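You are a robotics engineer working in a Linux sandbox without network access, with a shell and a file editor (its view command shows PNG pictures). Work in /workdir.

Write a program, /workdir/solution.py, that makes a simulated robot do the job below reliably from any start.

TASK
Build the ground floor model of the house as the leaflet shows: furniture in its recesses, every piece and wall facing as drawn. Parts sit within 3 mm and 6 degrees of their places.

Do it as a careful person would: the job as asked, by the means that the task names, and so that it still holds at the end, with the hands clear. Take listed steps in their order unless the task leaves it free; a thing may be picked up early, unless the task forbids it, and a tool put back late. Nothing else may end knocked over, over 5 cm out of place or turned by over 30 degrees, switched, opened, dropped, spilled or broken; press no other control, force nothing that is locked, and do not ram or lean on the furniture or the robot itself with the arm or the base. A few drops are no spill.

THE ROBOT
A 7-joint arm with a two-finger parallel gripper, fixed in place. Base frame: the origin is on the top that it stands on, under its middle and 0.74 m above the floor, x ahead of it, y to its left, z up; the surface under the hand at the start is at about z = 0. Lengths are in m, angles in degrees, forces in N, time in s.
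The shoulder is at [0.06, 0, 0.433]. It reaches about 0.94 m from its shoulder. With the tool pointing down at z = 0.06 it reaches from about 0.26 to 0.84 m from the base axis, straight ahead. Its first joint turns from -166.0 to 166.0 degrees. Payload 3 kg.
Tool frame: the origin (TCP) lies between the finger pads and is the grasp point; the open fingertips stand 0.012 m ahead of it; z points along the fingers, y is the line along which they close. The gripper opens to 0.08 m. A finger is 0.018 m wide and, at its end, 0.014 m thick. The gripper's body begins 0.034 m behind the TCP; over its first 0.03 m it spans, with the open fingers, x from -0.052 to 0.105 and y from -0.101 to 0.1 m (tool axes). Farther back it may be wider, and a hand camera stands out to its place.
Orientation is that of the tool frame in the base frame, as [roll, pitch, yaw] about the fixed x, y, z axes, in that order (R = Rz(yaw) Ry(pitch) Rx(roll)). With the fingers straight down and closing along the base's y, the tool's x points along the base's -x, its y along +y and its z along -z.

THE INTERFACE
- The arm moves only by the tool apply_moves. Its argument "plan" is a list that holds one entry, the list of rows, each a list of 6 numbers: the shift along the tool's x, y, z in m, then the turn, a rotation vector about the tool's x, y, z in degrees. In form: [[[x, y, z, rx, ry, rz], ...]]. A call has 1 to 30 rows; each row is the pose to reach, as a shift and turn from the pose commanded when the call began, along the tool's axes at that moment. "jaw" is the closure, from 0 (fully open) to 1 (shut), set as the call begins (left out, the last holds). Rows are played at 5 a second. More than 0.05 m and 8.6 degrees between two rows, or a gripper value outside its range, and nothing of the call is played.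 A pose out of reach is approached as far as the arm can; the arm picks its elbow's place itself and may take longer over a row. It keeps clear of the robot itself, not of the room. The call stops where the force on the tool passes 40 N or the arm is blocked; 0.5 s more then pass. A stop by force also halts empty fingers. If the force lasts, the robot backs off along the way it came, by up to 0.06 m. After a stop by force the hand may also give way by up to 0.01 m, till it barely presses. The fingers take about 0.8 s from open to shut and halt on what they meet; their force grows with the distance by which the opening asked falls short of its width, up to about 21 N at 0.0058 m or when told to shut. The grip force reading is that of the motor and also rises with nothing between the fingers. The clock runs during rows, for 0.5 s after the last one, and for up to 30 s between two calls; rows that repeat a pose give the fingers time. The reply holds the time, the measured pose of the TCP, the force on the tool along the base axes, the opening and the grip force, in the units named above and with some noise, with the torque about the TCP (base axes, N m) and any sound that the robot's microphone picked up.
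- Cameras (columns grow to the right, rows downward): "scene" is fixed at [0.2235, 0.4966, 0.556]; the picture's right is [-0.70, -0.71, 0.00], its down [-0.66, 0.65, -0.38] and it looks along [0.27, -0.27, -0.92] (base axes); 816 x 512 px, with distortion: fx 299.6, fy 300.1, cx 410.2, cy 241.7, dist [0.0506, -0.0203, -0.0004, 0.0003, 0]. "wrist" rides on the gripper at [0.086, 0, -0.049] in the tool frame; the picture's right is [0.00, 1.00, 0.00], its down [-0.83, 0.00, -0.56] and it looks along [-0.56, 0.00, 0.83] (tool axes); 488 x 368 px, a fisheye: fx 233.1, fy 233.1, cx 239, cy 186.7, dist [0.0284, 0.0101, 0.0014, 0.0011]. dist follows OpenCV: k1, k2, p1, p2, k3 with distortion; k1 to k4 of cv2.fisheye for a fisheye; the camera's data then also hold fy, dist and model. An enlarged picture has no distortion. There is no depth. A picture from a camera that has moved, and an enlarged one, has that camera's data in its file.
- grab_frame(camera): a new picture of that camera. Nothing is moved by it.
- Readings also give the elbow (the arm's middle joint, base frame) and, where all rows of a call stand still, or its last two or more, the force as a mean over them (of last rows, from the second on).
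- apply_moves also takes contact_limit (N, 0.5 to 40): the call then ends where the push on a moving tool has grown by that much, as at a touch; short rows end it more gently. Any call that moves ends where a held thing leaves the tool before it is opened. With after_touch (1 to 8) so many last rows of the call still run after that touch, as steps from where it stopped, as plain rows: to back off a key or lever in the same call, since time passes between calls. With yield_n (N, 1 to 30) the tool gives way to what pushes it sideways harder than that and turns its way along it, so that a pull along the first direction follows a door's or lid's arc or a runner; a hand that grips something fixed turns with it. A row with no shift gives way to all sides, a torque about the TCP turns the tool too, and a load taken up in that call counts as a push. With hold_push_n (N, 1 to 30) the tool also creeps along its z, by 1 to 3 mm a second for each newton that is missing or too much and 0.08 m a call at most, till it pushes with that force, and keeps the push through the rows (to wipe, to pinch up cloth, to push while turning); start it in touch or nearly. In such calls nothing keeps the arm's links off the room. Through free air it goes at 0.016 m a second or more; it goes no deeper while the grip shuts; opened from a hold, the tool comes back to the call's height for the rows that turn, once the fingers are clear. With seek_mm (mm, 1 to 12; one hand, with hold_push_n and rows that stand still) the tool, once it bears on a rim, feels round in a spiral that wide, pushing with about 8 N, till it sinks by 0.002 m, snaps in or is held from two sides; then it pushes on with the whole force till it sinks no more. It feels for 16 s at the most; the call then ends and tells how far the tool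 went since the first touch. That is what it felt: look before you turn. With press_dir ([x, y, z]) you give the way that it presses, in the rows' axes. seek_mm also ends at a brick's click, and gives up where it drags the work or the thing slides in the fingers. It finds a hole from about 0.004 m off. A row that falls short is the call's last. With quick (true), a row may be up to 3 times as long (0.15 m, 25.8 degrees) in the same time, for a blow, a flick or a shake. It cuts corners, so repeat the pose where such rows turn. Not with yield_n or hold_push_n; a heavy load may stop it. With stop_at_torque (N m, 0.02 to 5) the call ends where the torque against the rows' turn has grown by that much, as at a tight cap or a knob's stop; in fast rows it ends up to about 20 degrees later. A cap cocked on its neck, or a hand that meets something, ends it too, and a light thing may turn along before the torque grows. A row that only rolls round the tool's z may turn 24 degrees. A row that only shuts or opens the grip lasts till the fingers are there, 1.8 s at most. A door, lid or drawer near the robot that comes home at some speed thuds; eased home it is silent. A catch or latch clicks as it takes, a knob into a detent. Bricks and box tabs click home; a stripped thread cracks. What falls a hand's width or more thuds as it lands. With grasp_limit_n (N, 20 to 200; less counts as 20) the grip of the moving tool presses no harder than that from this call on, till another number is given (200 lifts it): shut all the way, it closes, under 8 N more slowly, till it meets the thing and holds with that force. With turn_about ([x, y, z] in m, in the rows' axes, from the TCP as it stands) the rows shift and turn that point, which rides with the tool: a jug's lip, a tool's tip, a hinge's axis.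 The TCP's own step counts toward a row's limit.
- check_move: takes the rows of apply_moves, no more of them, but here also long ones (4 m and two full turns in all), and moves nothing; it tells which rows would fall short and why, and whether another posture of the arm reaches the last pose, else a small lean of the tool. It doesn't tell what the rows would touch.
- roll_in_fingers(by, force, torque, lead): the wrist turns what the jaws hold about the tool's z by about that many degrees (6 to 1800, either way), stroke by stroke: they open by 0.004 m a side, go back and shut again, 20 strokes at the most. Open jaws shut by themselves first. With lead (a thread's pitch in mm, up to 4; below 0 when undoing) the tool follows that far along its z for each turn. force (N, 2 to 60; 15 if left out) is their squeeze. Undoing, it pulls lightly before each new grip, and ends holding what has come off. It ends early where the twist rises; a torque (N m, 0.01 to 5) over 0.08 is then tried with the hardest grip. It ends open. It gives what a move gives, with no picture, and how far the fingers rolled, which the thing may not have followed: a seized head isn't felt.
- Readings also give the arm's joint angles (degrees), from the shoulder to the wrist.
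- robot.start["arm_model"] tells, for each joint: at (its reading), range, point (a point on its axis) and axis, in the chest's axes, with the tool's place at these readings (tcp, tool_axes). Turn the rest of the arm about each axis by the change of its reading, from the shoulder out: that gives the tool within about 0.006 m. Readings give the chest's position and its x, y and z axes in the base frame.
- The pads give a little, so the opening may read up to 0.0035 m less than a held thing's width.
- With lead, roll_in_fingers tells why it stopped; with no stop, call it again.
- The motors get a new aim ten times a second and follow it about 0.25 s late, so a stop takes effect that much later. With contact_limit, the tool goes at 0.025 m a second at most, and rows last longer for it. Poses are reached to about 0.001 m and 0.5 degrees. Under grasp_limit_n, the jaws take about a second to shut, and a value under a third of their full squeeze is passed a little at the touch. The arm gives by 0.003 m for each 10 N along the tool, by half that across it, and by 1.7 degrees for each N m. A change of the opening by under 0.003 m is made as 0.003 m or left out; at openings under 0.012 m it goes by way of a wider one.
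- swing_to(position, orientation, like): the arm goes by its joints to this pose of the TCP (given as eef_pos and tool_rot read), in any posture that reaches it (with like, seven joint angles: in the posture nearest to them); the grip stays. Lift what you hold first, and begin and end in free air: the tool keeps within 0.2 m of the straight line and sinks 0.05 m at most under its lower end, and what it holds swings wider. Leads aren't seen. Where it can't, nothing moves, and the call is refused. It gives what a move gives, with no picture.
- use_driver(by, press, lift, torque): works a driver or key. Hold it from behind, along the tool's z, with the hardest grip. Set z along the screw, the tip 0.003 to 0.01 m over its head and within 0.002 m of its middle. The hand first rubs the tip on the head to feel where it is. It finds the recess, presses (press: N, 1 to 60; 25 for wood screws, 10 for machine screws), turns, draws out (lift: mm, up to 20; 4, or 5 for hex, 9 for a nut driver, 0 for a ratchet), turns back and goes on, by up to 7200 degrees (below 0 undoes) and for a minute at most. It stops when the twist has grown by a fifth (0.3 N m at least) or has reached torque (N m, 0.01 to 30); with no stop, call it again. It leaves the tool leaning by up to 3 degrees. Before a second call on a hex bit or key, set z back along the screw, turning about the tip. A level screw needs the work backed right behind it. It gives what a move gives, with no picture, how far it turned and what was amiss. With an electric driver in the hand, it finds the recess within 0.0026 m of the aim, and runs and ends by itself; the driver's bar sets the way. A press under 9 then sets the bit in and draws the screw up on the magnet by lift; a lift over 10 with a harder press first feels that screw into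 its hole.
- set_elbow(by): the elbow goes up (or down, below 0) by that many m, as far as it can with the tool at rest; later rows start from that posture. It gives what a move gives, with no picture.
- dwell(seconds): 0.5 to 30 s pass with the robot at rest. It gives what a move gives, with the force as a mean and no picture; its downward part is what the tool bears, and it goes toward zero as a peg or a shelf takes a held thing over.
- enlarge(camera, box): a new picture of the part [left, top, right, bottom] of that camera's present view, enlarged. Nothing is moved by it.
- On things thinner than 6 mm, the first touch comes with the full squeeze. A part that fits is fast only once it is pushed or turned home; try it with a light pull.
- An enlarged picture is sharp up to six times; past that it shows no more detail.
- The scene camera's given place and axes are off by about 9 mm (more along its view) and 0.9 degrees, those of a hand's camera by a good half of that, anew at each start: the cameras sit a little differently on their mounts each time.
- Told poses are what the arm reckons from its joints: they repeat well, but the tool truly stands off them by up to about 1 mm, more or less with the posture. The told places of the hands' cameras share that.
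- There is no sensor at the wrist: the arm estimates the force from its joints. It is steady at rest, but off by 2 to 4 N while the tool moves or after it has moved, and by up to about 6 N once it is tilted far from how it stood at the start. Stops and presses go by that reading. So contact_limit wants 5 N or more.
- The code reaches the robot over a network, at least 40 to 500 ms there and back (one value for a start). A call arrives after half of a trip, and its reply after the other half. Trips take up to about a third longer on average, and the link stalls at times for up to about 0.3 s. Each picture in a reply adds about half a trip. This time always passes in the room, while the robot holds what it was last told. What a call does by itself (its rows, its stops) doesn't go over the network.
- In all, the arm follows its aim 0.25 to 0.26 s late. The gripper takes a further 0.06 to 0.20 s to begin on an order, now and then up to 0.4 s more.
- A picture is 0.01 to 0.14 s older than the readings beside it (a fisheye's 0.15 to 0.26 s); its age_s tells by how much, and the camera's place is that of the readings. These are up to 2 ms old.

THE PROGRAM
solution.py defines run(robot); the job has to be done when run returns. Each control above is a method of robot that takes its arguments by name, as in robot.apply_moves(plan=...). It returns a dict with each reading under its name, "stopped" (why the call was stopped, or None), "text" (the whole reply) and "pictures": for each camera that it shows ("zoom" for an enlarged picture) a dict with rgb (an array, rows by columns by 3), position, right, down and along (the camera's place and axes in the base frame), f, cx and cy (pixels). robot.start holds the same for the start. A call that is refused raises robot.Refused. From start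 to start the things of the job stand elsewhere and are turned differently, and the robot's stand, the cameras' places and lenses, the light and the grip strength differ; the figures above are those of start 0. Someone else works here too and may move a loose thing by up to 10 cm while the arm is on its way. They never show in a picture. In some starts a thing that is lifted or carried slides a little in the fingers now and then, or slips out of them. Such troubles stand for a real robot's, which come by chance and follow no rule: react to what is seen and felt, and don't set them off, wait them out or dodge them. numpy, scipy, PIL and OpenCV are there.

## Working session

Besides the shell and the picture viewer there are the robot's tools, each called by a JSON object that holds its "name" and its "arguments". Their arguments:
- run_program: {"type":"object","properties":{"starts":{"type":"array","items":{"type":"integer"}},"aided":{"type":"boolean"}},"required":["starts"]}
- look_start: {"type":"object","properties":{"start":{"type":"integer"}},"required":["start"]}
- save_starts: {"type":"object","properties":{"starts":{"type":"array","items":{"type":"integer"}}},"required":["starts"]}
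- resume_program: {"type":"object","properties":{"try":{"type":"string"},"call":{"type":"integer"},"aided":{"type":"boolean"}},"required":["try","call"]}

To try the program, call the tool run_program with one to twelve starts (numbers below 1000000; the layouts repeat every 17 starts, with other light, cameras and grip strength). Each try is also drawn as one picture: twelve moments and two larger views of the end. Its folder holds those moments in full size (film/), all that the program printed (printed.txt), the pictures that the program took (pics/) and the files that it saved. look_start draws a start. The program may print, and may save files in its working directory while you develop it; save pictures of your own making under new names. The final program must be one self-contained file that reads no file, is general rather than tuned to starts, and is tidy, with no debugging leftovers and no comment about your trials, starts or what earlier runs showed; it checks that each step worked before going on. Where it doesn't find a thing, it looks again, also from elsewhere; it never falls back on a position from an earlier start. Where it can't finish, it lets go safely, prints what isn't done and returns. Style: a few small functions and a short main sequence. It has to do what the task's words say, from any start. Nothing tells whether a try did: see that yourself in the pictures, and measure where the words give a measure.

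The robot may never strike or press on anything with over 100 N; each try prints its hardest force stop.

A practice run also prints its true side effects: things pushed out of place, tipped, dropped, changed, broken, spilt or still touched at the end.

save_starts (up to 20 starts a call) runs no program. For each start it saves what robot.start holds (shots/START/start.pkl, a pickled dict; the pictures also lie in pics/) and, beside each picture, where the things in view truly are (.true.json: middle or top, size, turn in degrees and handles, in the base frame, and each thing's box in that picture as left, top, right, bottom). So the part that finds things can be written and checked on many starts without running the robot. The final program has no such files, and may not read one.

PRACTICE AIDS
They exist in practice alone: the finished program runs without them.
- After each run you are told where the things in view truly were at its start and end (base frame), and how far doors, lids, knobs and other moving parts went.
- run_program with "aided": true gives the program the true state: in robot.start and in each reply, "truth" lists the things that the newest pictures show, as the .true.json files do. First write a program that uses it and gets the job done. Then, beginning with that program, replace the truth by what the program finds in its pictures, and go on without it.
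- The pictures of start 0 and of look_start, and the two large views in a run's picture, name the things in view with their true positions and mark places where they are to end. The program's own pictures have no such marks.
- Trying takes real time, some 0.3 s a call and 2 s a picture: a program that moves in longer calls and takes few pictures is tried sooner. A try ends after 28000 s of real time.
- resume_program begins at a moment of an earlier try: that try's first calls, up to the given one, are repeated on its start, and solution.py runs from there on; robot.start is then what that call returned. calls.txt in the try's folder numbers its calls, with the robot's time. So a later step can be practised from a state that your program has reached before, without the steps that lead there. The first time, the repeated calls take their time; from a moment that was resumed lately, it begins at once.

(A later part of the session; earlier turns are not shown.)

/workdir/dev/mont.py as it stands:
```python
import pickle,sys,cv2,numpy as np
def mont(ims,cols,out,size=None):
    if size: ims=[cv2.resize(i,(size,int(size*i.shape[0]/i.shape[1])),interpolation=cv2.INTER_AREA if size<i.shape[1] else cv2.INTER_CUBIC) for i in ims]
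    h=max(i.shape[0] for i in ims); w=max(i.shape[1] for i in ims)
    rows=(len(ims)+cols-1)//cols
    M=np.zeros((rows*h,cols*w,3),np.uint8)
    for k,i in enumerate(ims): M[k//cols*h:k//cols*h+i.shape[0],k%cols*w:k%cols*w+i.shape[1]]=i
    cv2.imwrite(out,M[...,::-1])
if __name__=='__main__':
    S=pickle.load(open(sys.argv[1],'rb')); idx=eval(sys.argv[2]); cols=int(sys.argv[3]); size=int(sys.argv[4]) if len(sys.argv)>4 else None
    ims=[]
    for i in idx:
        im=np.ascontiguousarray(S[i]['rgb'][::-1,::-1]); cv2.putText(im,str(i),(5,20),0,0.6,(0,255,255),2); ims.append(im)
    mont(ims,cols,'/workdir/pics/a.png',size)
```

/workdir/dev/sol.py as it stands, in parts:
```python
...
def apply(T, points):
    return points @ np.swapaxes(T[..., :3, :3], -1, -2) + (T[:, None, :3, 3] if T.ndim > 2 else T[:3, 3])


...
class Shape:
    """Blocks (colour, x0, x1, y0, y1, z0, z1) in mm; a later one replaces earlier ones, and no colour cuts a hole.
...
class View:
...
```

```bash
cd /workdir; cat runs/007_start0/printed.txt | cut -c1-150 | head -40; python3 - <<'E'
import pickle,sys,cv2,numpy as np
sys.path.insert(0,'dev')
from mont import mont
D=pickle.load(open('runs/007_start0/shots.pkl','rb'))
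S=D['shots']
ims=[]
for i,s in enumerate(S[:12]):
    im=np.ascontiguousarray(s['rgb'][::-1,::-1]); cv2.putText(im,str(i),(5,20),0,0.6,(0,255,255),2); ims.append(im)
mont(ims,4,'pics/a.png')
ims=[]
for i,s in enumerate(S[12:]):
    im=np.ascontiguousarray(s['rgb'][::-1,::-1]); cv2.putText(im,str(i+12),(5,20),0,0.6,(0,255,255),2); ims.append(im)
mont(ims,4,'pics/b.png')
for t in D['things'][:14]: print(t)
E
```

```text
0 survey 415 [-22.8  -8.6  -0.6 135.9   0.7  56.8   6.3] 5.8
1 survey 413 [  7.4  -8.3   0.9 135.8  -0.5  56.7  -6.2] 11.4
2 survey 415 [ 42.4  -8.9   2.3 136.3   0.6  56.6  -0.7] 17.3
3 survey 415 [ 76.3  -8.8   5.3 136.2   1.6  56.5   5.6] 23.2
4 survey 414 [ 95.9 -17.    7.8 152.6   8.4  39.5 -37.5] 27.9
5 survey 413 [ 100.1  -15.3    1.7  145.     0.9   46.2 -183.9] 41.3
6 survey 415 [  42.2  -15.4   -0.3  145.2    0.    45.9 -183.2] 48.8
7 survey 416 [ -17.8  -15.1   -0.5  144.8    0.7   46.2 -184.1] 56.1
8 base 416 [  30.7   16.4    3.2  138.    -4.    21.2 -172.5] 63.2
9 base 417 [ 41.6  10.8   0.2 145.1  10.2  23.5  92.4] 84.6
10 base 418 [ 28.   10.2   6.5 140.7   0.2  43.5   4.3] 91.8
11 base 418 [ 24.4   9.4   8.7 144.4 -31.9  30.6 -58.8] 98.1
12 sofa 793 [  9.9  55.    2.7  76.7  -7.1  51.2 -44.1] 104.7
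13 sofa 785 [13.2 55.5 -0.3 76.2  5.4 49.4 69.5] 115.7
14 table 793 [100.   15.3   2.3 152.5 -14.9  46.2  -4.1] 129.2
15 table 787 [ 83.2  13.3  -2.8 156.5  29.5  42.9   7.8] 134.2
16 cabinet 793 [ 1.180e+01  3.640e+01 -1.000e-01  1.117e+02 -5.800e+00  3.490e+01
 -4.350e+01] 142.0
17 cabinet 785 [1.370e+01 3.680e+01 1.000e-01 1.113e+02 6.900e+00 3.320e+01 6.800e+01] 152.9
T kitchen 90.10301826921756 no place to look from
T kitchen -29.896981730782443 no place to look from
18 staircase 793 [ 16.7  56.8   0.6  71.5  -3.7  55.  -40.7] 163.7
19 staircase 785 [18.4 56.9 -0.2 71.8  4.7 53.  60.4] 173.9
real 85.71068620681763
{'name': 'model base', 'centre': [0.433, 0.259, 0.009], 'size': [0.244, 0.19, 0.018], 'yaw': 93.0, 'tilt': 0, 'foot_top_z': [0.0, 0.018]}
{'name': 'front door wall', 'centre': [0.104, 0.322, 0.04], 'size': [0.226, 0.006, 0.063], 'yaw': -2.0, 'tilt': 0, 'foot_top_z': [0.008, 0.071]}
{'name': 'spine wall', 'centre': [0.106, 0.372, 0.04], 'size': [0.226, 0.006, 0.063], 'yaw': -2.0, 'tilt': 0, 'foot_top_z': [0.008, 0.071]}
{'name': 'lounge wall', 'centre': [0.108, 0.422, 0.04], 'size': [0.226, 0.006, 0.063], 'yaw': -2.0, 'tilt': 0, 'foot_top_z': [0.008, 0.071]}
{'name': 'kitchen wall', 'centre': [0.681, 0.308, 0.036], 'size': [0.094, 0.006, 0.056], 'yaw': -2.0, 'tilt': 0, 'foot_top_z': [0.008, 0.064]}
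{'name': 'patio door wall', 'centre': [0.683, 0.358, 0.036], 'size': [0.178, 0.006, 0.056], 'yaw': -2.0, 'tilt': 0, 'foot_top_z': [0.008, 0.064]}
{'name': 'gable wall', 'centre': [0.685, 0.408, 0.036], 'size': [0.178, 0.006, 0.056], 'yaw': -2.0, 'tilt': 0, 'foot_top_z': [0.008, 0.064]}
{'name': 'model table', 'centre': [0.042, 0.244, 0.023], 'size': [0.062, 0.038, 0.03], 'yaw': -2.0, 'tilt': 0, 'foot_top_z': [0.008, 0.038]}
{'name': 'model kitchen', 'centre': [0.204, 0.121, 0.017], 'size': [0.068, 0.02, 0.033], 'yaw': -44.0, 'tilt': 0, 'foot_top_z': [0.0, 0.033]}
{'name': 'model cabinet', 'centre': [0.658, 0.139, 0.029], 'size': [0.02, 0.018, 0.058], 'yaw': -65.0, 'tilt': 0, 'foot_top_z': [0.0, 0.058]}
{'name': 'model sofa', 'centre': [0.779, 0.154, 0.02], 'size': [0.048, 0.028, 0.033], 'yaw': -10.0, 'tilt': 18, 'foot_top_z': [0.0, 0.04]}
{'name': 'model staircase', 'centre': [0.78, 0.224, 0.034], 'size': [0.026, 0.054, 0.052], 'yaw': -6.0, 'tilt': 0, 'foot_top_z': [0.008, 0.06]}
{'name': 'model base', 'centre': [0.433, 0.259, 0.009], 'size': [0.244, 0.19, 0.018], 'yaw': 93.0, 'tilt': 0, 'foot_top_z': [0.0, 0.018]}
{'name': 'front door wall', 'centre': [0.104, 0.322, 0.04], 'size': [0.226, 0.006, 0.063], 'yaw': -2.0, 'tilt': 0, 'foot_top_z': [0.008, 0.071]}
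```

View /workdir/pics/a.png

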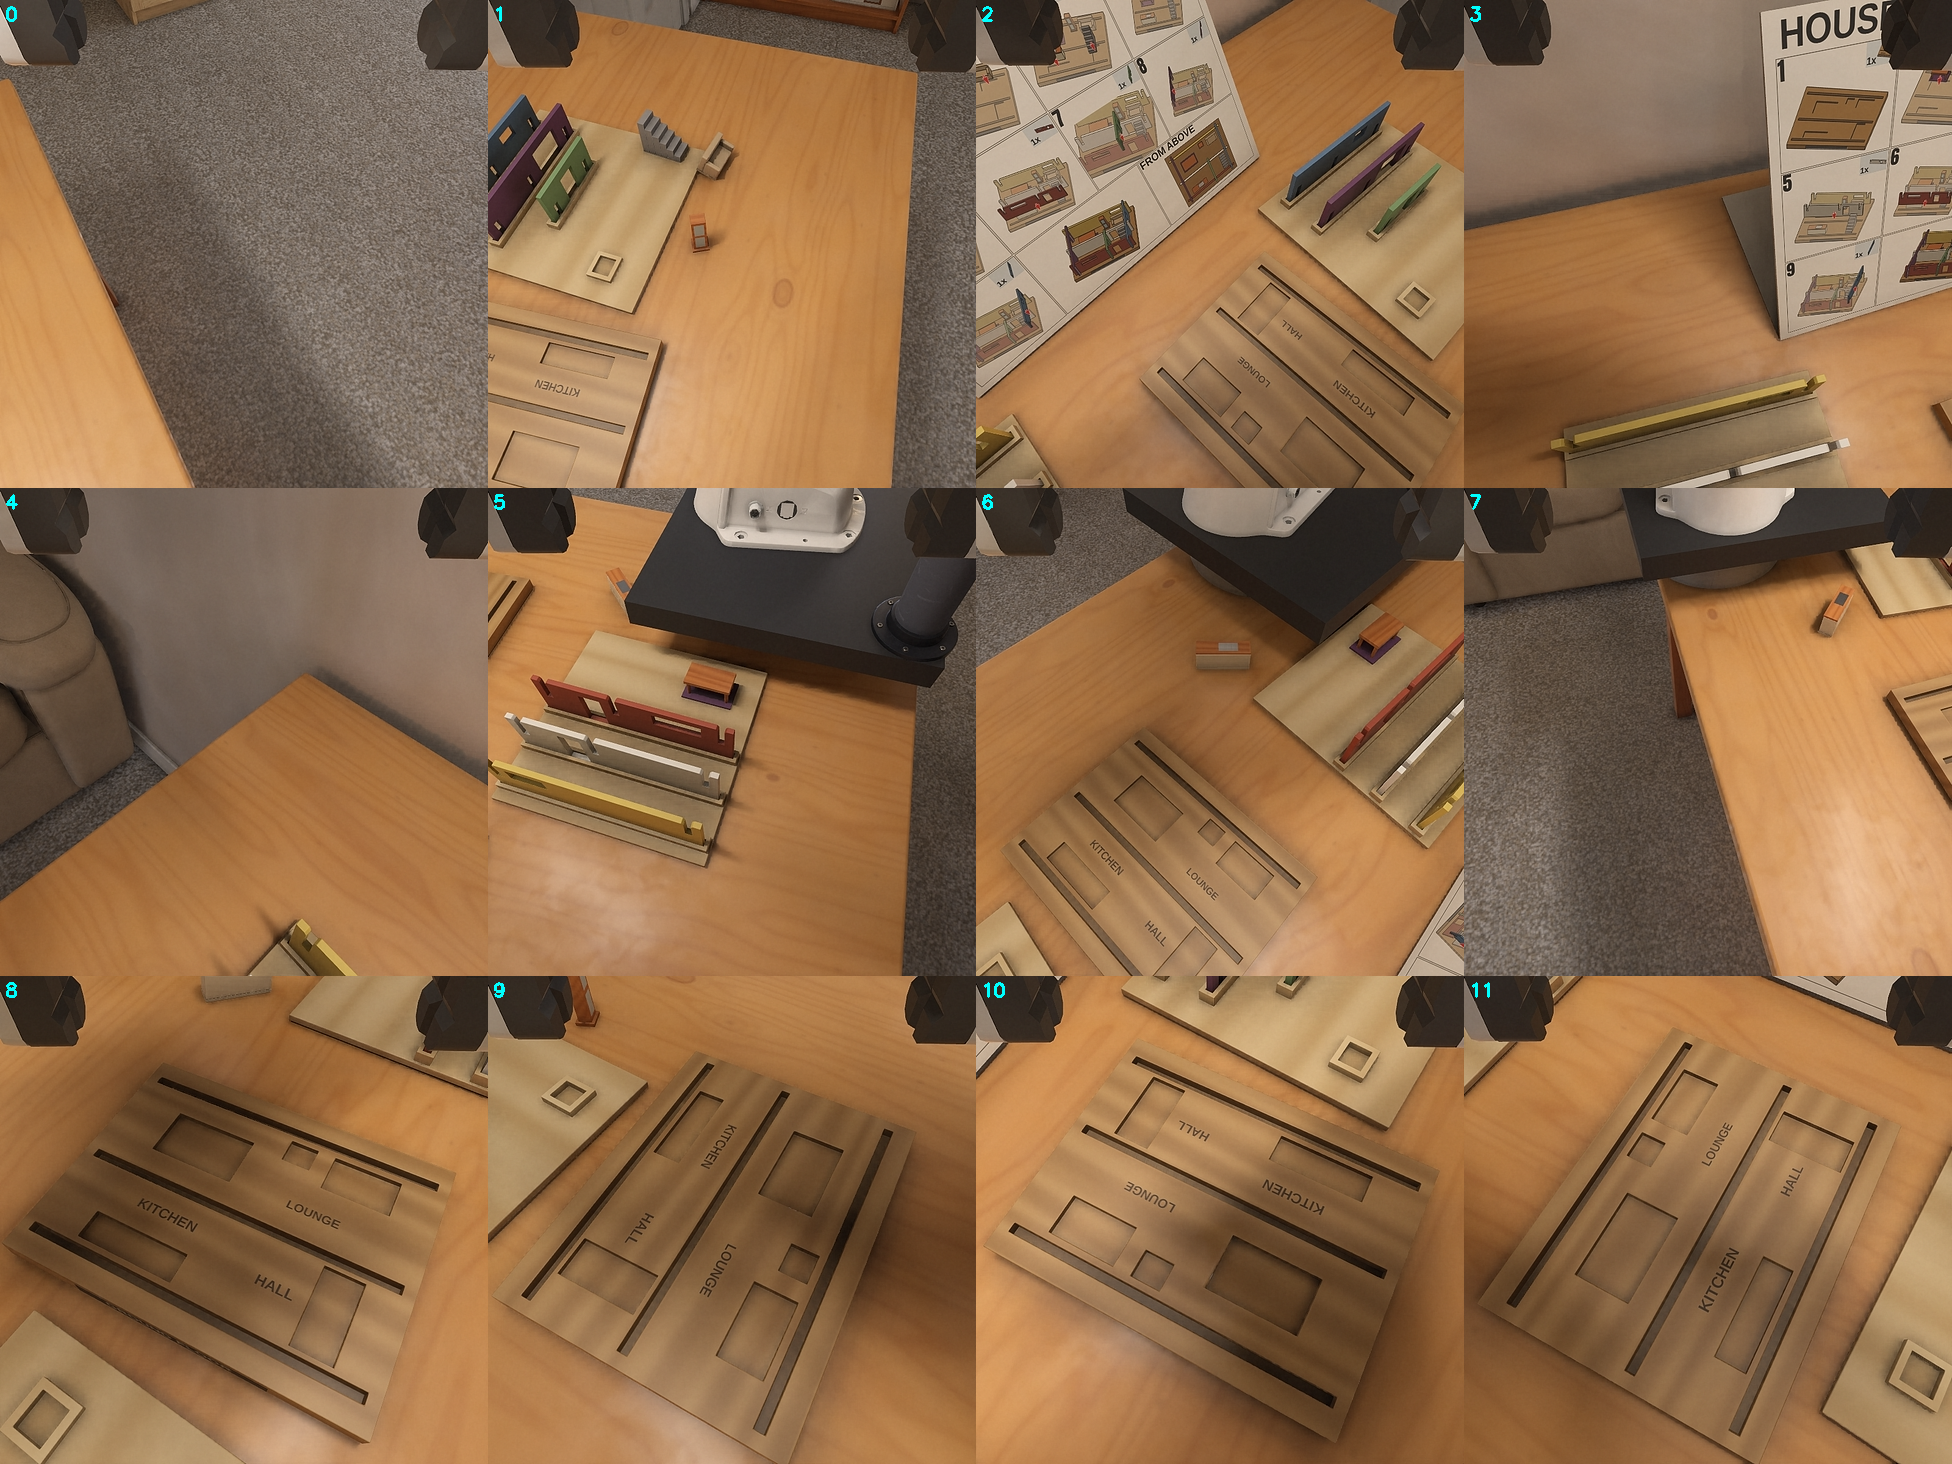

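View /workdir/pics/b.png

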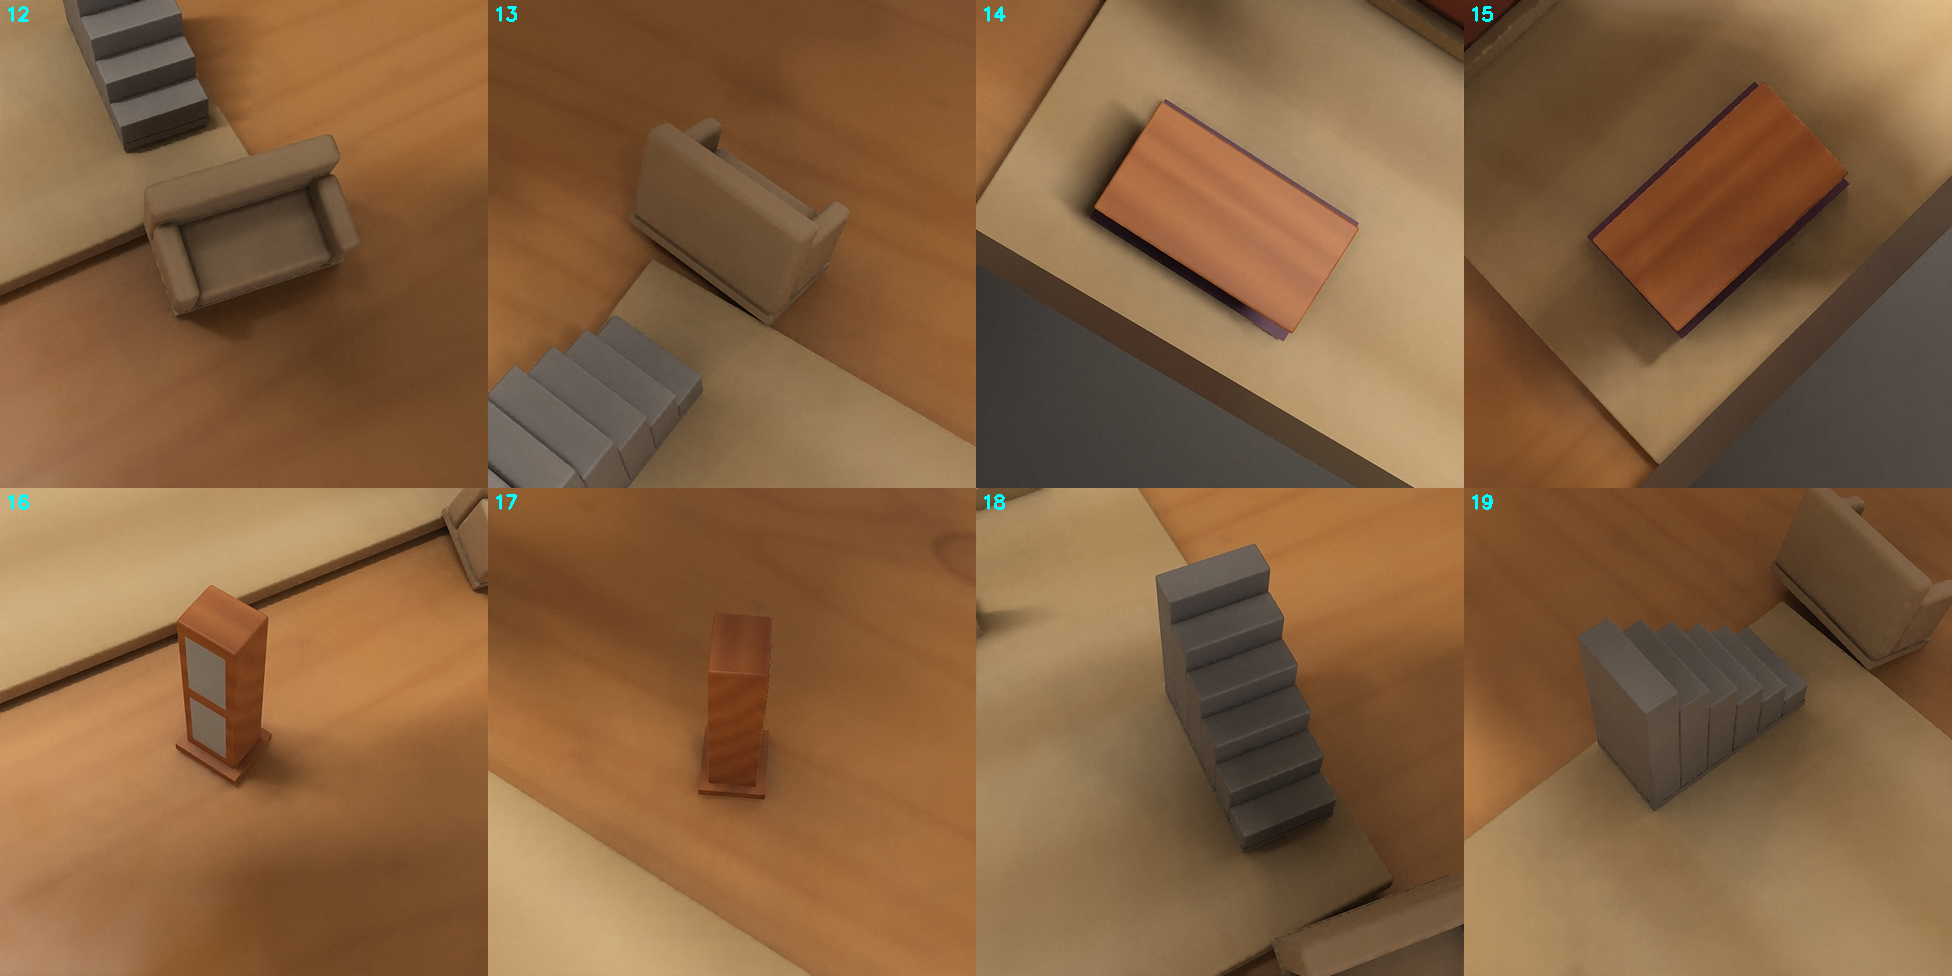

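```bash
cd /workdir; cat > /tmp/t.py <<'E'
import pickle,sys,cv2,numpy as np
sys.path.insert(0,'dev')
from mont import mont
from sol import *
ims=[]
for r,idx in (('007_start0',(5,6,7)),('007_start1',(5,6,7))):
  S=pickle.load(open(f'runs/{r}/shots.pkl','rb'))['shots']
  for i in idx:
    s=S[i]; v=View(s,np.eye(4),0.08)
    im=cv2.resize(s['rgb'],None,fx=1.3,fy=1.3)
    sh=Shape(4,('a',-205,165,-185,185,55,102))
    Y=apply(inv(v.pose),sh.edges); Y=Y[Y[:,2]>0.05]
    for u in (Y[:,:2]/Y[:,2:]*s['f']+[s['cx'],s['cy']])*1.3:
        cv2.circle(im,(int(u[0]),int(u[1])),1,(0,255,255),-1)
    ims.append(im[::-1,::-1])
mont(ims,3,'pics/a.png')
E
python3 /tmp/t.py
```

```text
(no output)
```

View /workdir/pics/a.png

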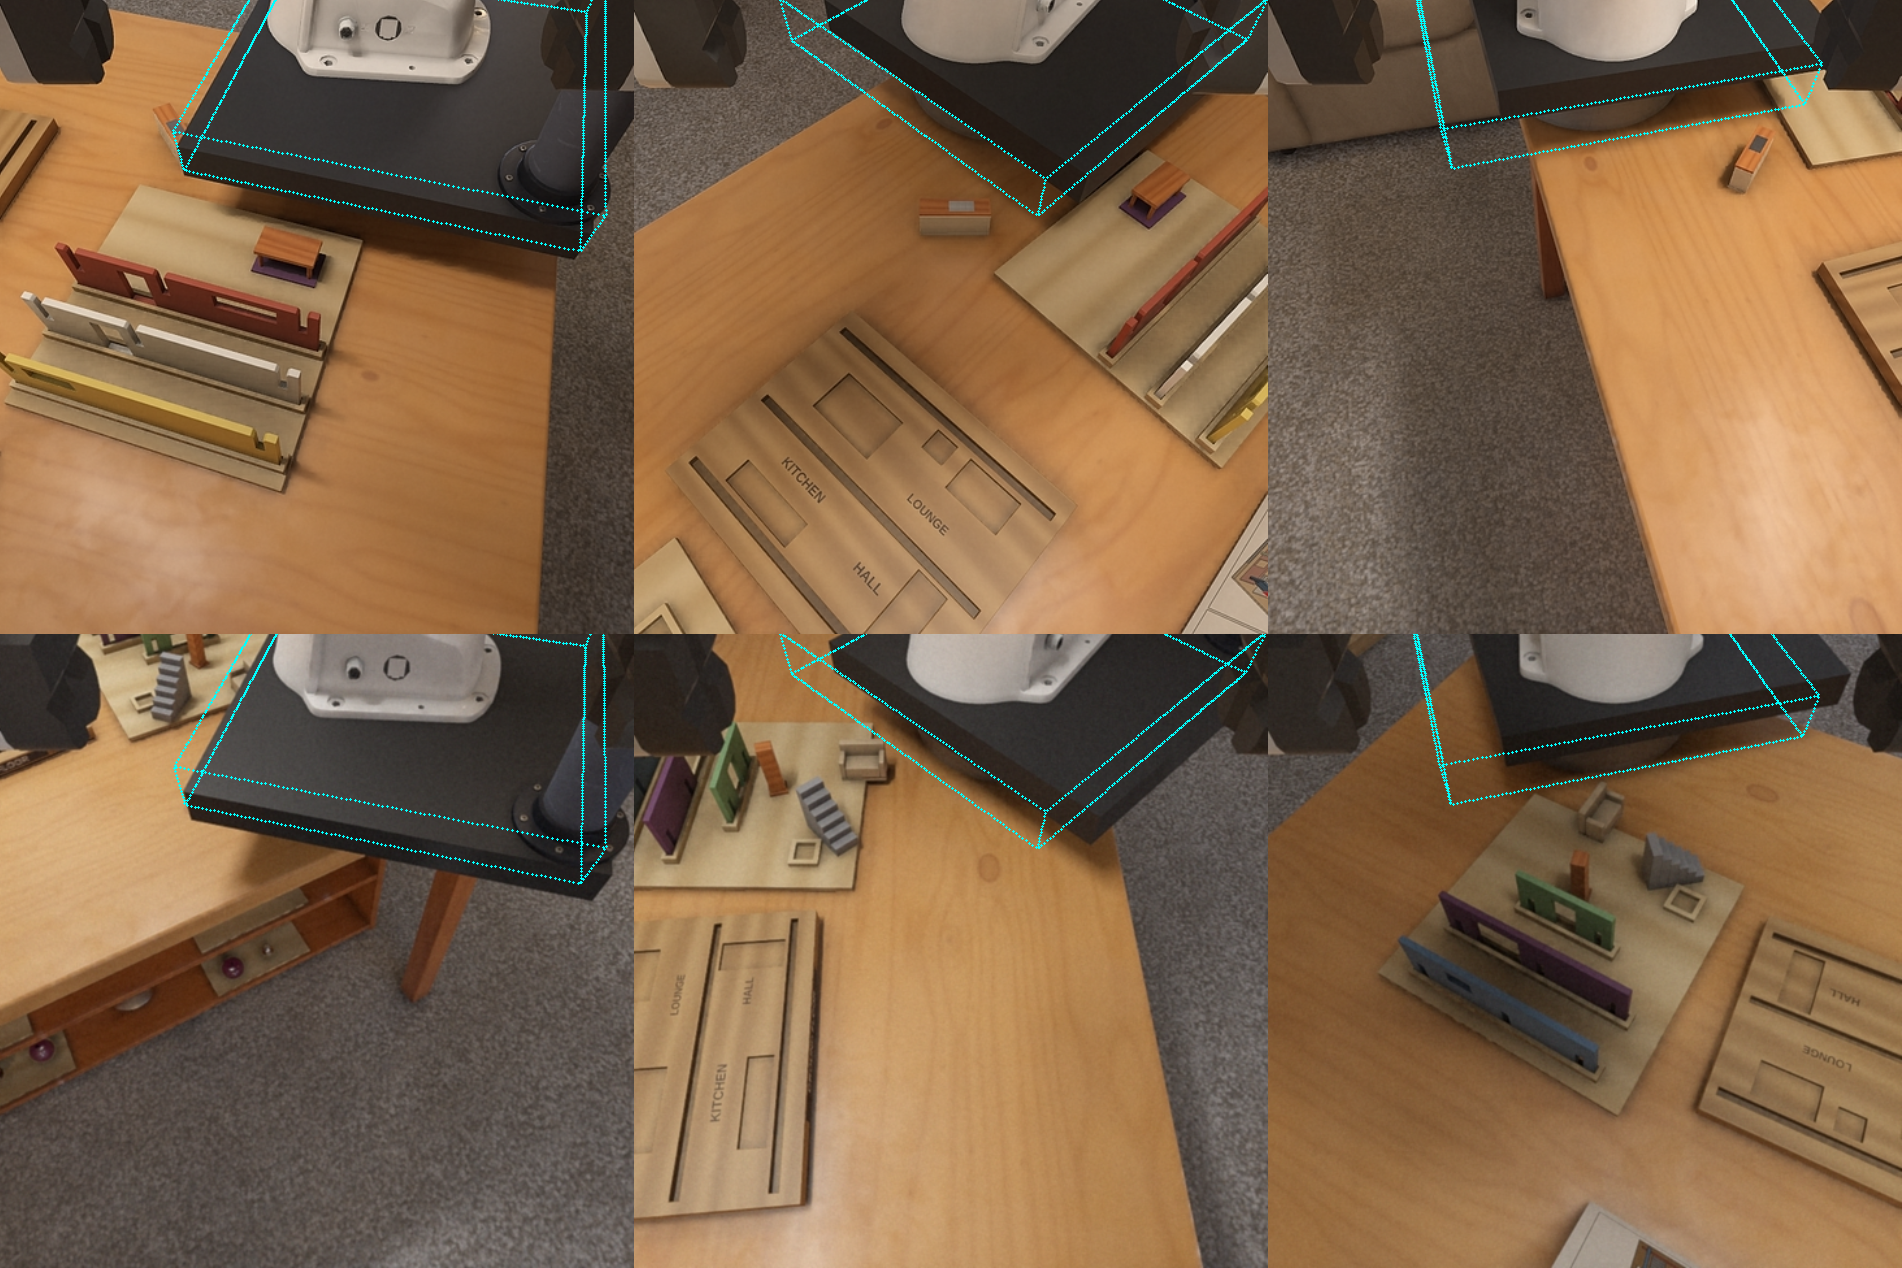

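```bash
cd /workdir; cat > /tmp/t.py <<'E'
import pickle,sys,cv2,numpy as np
sys.path.insert(0,'dev')
from mont import mont
from sol import *
ims=[]
for r,idx in (('007_start0',(5,6,7)),('007_start1',(5,6,7))):
  S=pickle.load(open(f'runs/{r}/shots.pkl','rb'))['shots']
  for i in idx:
    s=S[i]; v=View(s,np.eye(4),0.08)
    a,b=np.meshgrid(np.arange(-300,301),np.arange(300,-301,-1))
    X=np.dstack([a,b,a*0+100])*1e-3
    Y=apply(inv(v.pose),X.reshape(-1,3)).reshape(X.shape)
    u=(Y[...,:2]/np.maximum(Y[...,2:],1e-3)*s['f']+[s['cx'],s['cy']]).astype('f4')
    im=cv2.remap(s['rgb'],u,None,cv2.INTER_LINEAR)
    im=(255*(im/255)**0.6).astype('u1')
    for k in range(0,601,50):
        cv2.line(im,(k,0),(k,600),(0,120,120),1); cv2.line(im,(0,k),(600,k),(0,120,120),1)
        cv2.putText(im,str(k-300),(k,12),0,0.35,(255,255,255)); cv2.putText(im,str(300-k),(0,k),0,0.35,(255,255,255))
    ims.append(im)
mont(ims,3,'pics/a.png')
E
python3 /tmp/t.py; python3 - <<'E'
import json,glob
for s in range(17):
    j=json.load(open(glob.glob(f'/workdir/shots/{s}/pics/*scene.json')[0]))
    print(s,j['position'])
E
```

```text
0 [0.2235, 0.4966, 0.556]
1 [0.0502, -0.4928, 0.7173]
2 [0.2204, 0.4937, 0.7167]
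3 [0.217, -0.4912, 0.719]
4 [0.2244, 0.4951, 0.5569]
5 [0.3944, -0.4931, 0.7186]
6 [0.3971, -0.638, 0.5647]
7 [0.3987, 0.4997, 0.7151]
8 [0.2252, 0.4961, 0.5569]
9 [0.3949, -0.4916, 0.5596]
10 [0.2234, 0.4994, 0.5555]
11 [0.2228, 0.4973, 0.5557]
12 [0.2209, 0.4941, 0.5565]
13 [0.3986, 0.4912, 0.5587]
14 [0.0588, 0.4977, 0.5589]
15 [0.0572, 0.4979, 0.5575]
16 [0.223, 0.4947, 0.7166]
```

View /workdir/pics/a.png

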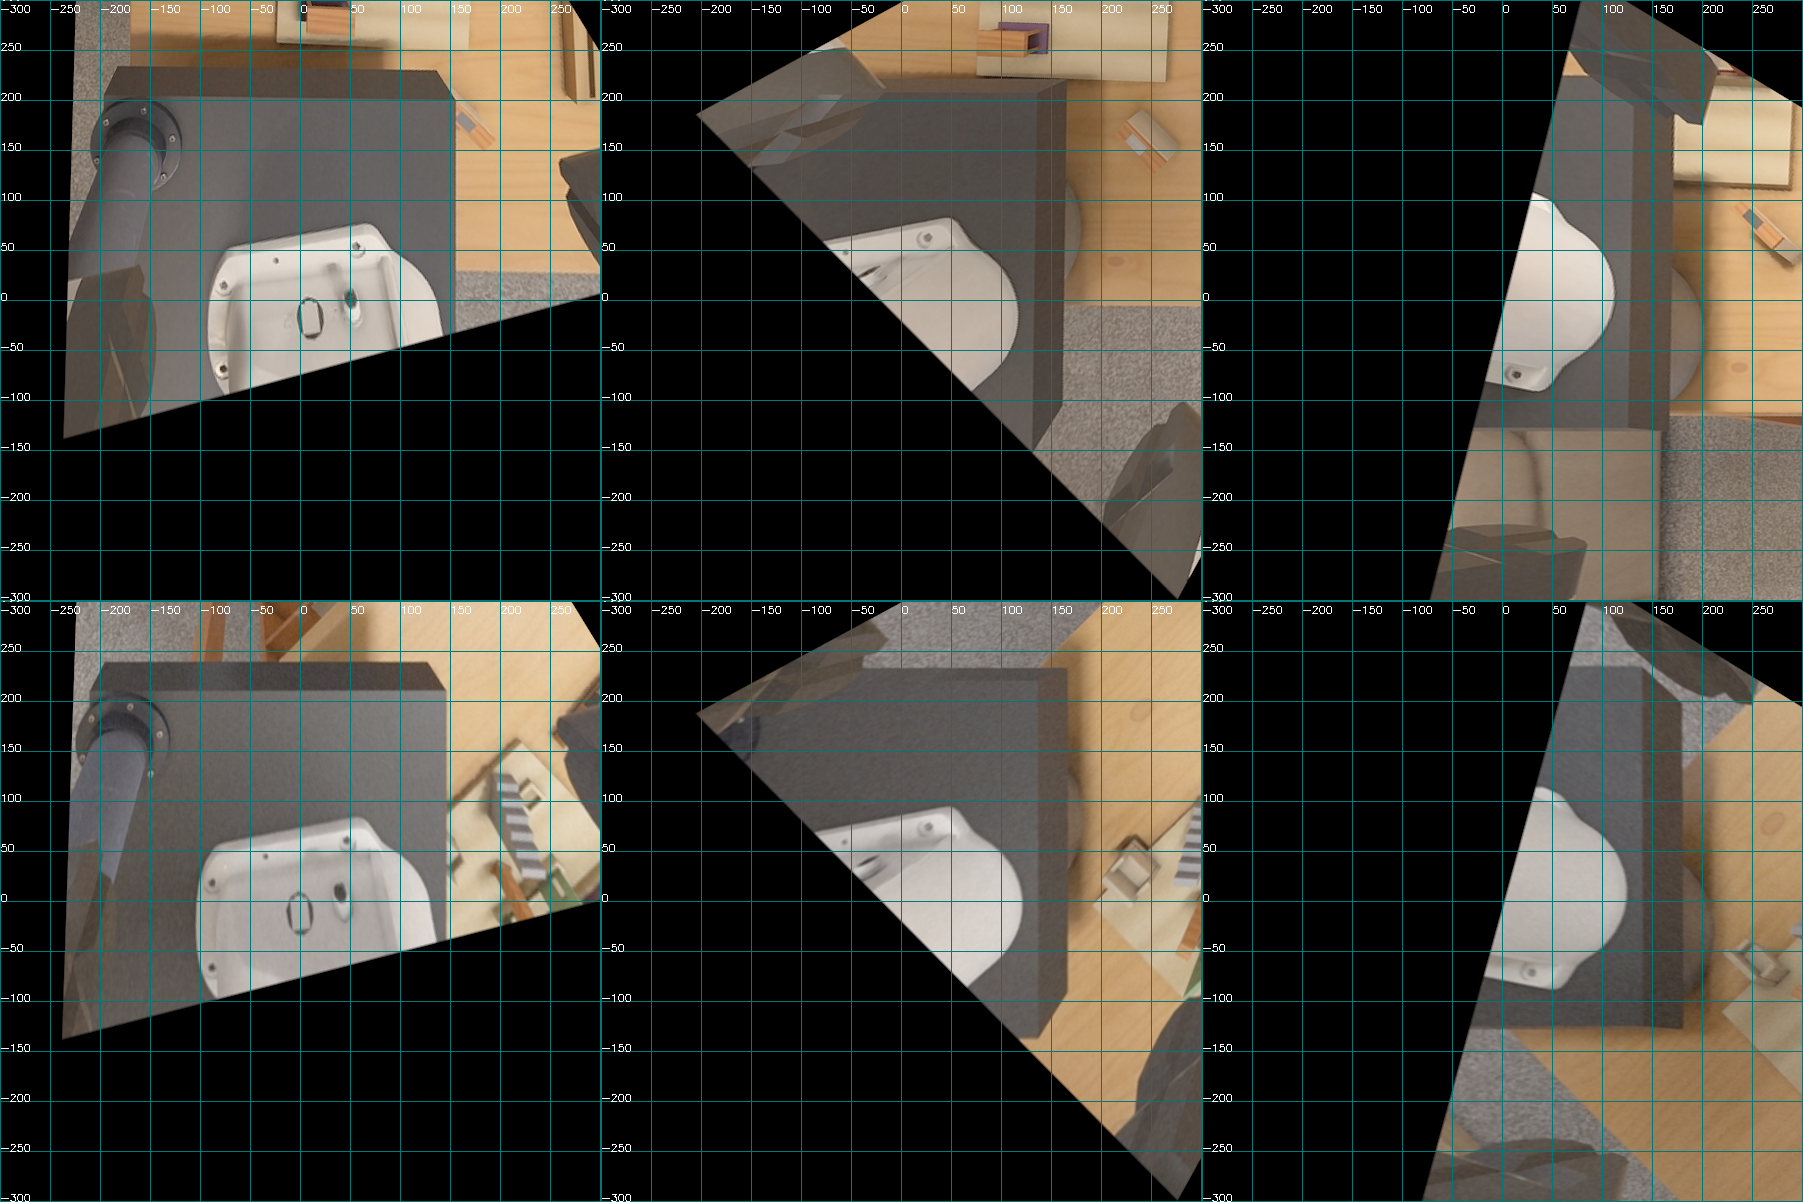

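```bash
cd /workdir; ls runs/007_start0 runs/007_start0/film | head -40; python3 -c "
import cv2
im=cv2.imread('runs/007_start0/film.png'); print(im.shape)"
```

```text
runs/007_start0:
calls.txt
film
film.png
pics
printed.txt
shots.pkl
solution.py

runs/007_start0/film:
00_0s.png
01_11s.png
02_28s.png
03_41s.png
04_54s.png
05_63s.png
06_82s.png
07_98s.png
08_112s.png
09_134s.png
10_160s.png
11_174s.png
(1000, 1280, 3)
```

View /workdir/runs/007_start0/film.png

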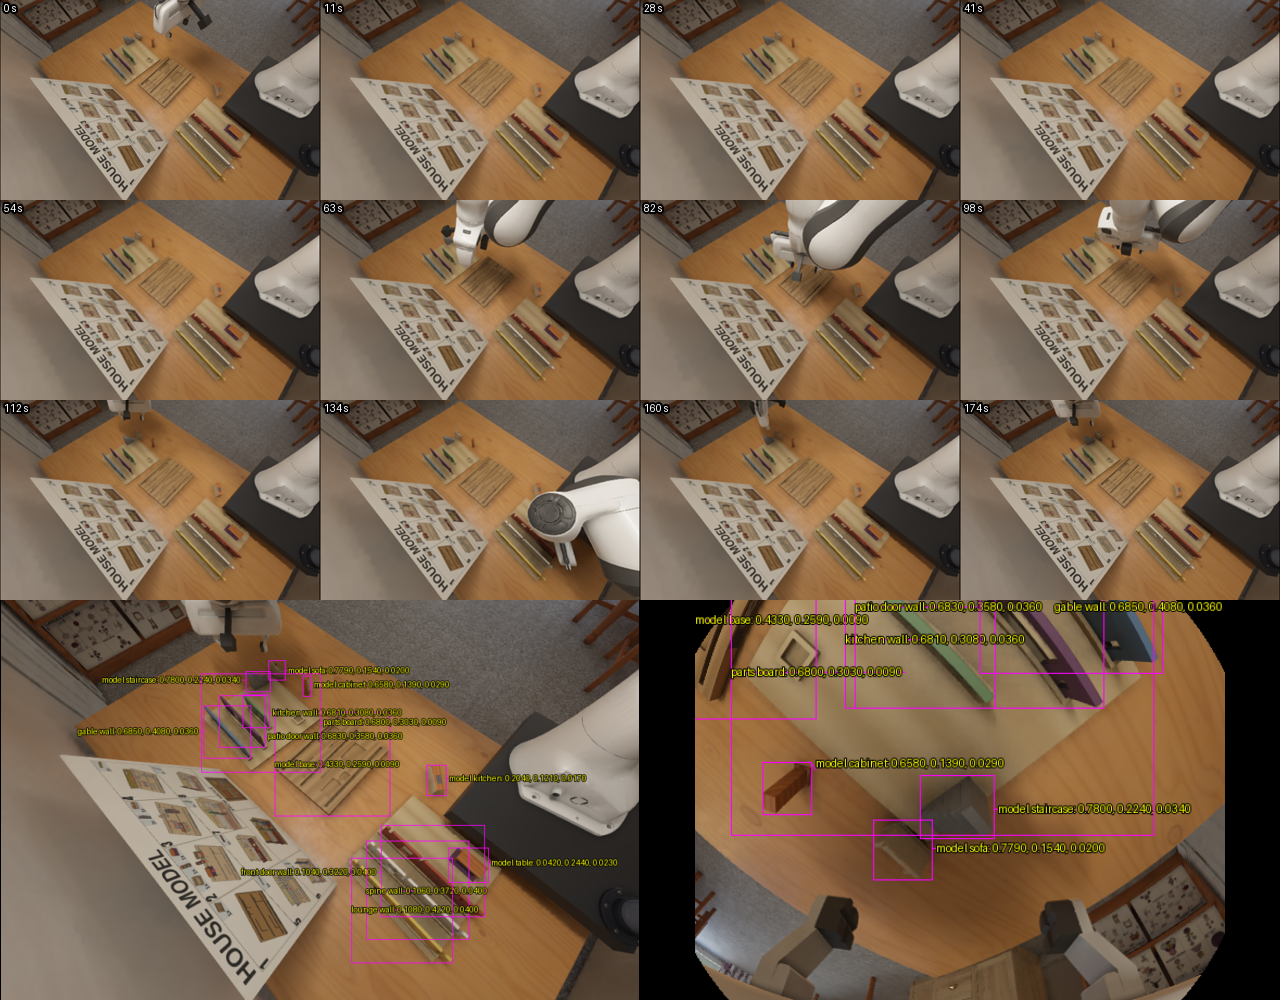

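```bash
cd /workdir; python3 - <<'E'
import json,glob,pickle,numpy as np
for s in range(17):
    st=pickle.load(open(f'shots/{s}/start.pkl','rb'))
    T={}
    for f in glob.glob(f'shots/{s}/pics/*.true.json'):
        j=json.load(open(f)); j=j if isinstance(j,list) else j.get('things',j)
        for t in j: T[t['name']]=t
    e=np.array(st['eef_pos']); a0=np.degrees(np.arctan2(e[1],e[0]-.06))
    def pol(p): return '%4.0f/%.2f'%(np.degrees(np.arctan2(p[1],p[0]-.06))-a0,np.hypot(p[1],p[0]-.06))
    print(s,'hand %3.0f/%.2f'%(a0,np.hypot(e[1],e[0]-.06)),' '.join(n.replace('model ','')[:3]+pol(T[n]['centre']) for n in ['model base','leaflet','spine wall','patio door wall','model sofa','model table','model cabinet','model kitchen','model staircase'] if n in T))
E
```

```text
0 hand  25/0.44 bas  10/0.45 lea  33/0.68 spi  58/0.37 pat   5/0.72 sof -13/0.74 tab  69/0.24 cab -12/0.61 kit  15/0.19 sta  -7/0.75
1 hand  39/0.45 bas -26/0.44 spi -16/0.73 pat -67/0.31 sof -59/0.13 tab  -7/0.80 cab -62/0.23 kit  -2/0.66 sta -38/0.21
2 hand  24/0.38 bas  22/0.45 spi  72/0.39 pat   7/0.69 sof  -6/0.54 tab  87/0.28 cab  -9/0.71 kit   8/0.15 sta -11/0.62
3 hand  28/0.51 bas -17/0.47 lea -33/0.68 spi  -6/0.78 pat -56/0.33 sof   8/0.18 tab   4/0.78 cab  -7/0.24 kit  -1/0.61 sta -37/0.21
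4 hand  36/0.50 bas  -5/0.49 lea  19/0.70 spi  38/0.37 pat  -8/0.77 sof -16/0.76 tab  48/0.24 cab -22/0.61 kit  12/0.26 sta -21/0.82
5 hand  45/0.37 bas  18/0.46 lea  -7/0.65 spi  23/0.78 pat -20/0.33 sof  13/0.20 tab  34/0.78 cab  -1/0.28 kit  29/0.63 sta -25/0.14
6 hand  78/0.50 bas -44/0.53 lea -23/0.70 spi   3/0.36 pat -52/0.79 sof -58/0.75 tab -28/0.34 cab -70/0.67 kit -59/0.25 sta -64/0.85
7 hand  80/0.43 bas -38/0.42 lea -22/0.65 spi  13/0.36 pat -49/0.70 sof -66/0.62 tab -46/0.16 cab -69/0.54 kit   0/0.23 sta -69/0.74
8 hand  13/0.43 bas  24/0.37 spi  73/0.31 pat  15/0.67 sof  -1/0.72 tab  24/0.14 cab   5/0.63 kit  42/0.24 sta  -5/0.60
9 hand  44/0.39 bas -10/0.44 lea  11/0.70 spi  37/0.37 pat -15/0.73 sof -35/0.53 tab  14/0.30 cab -31/0.66 kit -18/0.21 sta -26/0.80
10 hand  44/0.44 bas  -6/0.52 lea   8/0.71 spi  35/0.35 pat -17/0.78 sof -33/0.67 tab  11/0.30 cab -23/0.71 kit -19/0.28 sta -32/0.74
11 hand  46/0.44 bas -16/0.49 lea   7/0.70 spi  27/0.38 pat -19/0.78 sof -33/0.73 tab  28/0.24 cab -28/0.76 kit   0/0.30 sta -35/0.83
12 hand  39/0.51 bas  -2/0.50 lea  14/0.71 spi  41/0.35 pat -11/0.76 sof -29/0.58 tab   1/0.26 cab -27/0.65 kit  19/0.27 sta -29/0.80
13 hand  -0/0.47 bas  36/0.48 spi  72/0.36 pat  26/0.77 sof  15/0.80 tab  82/0.23 cab  23/0.63 kit  41/0.24 sta  12/0.60
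14 hand -11/0.40 bas  42/0.51 spi  78/0.38 pat  37/0.78 sof  27/0.76 tab  87/0.24 cab  22/0.65 kit  49/0.22 sta  23/0.84
15 hand  21/0.46 bas  40/0.46 lea  22/0.69 spi  50/0.78 pat   6/0.32 sof  28/0.23 tab  60/0.73 cab  35/0.35 kit  50/0.62 sta -16/0.21
16 hand  46/0.42 bas -11/0.51 lea   5/0.73 spi  20/0.38 pat -19/0.81 sof -32/0.78 tab  28/0.25 cab -35/0.72 kit  -0/0.32 sta -36/0.59
```

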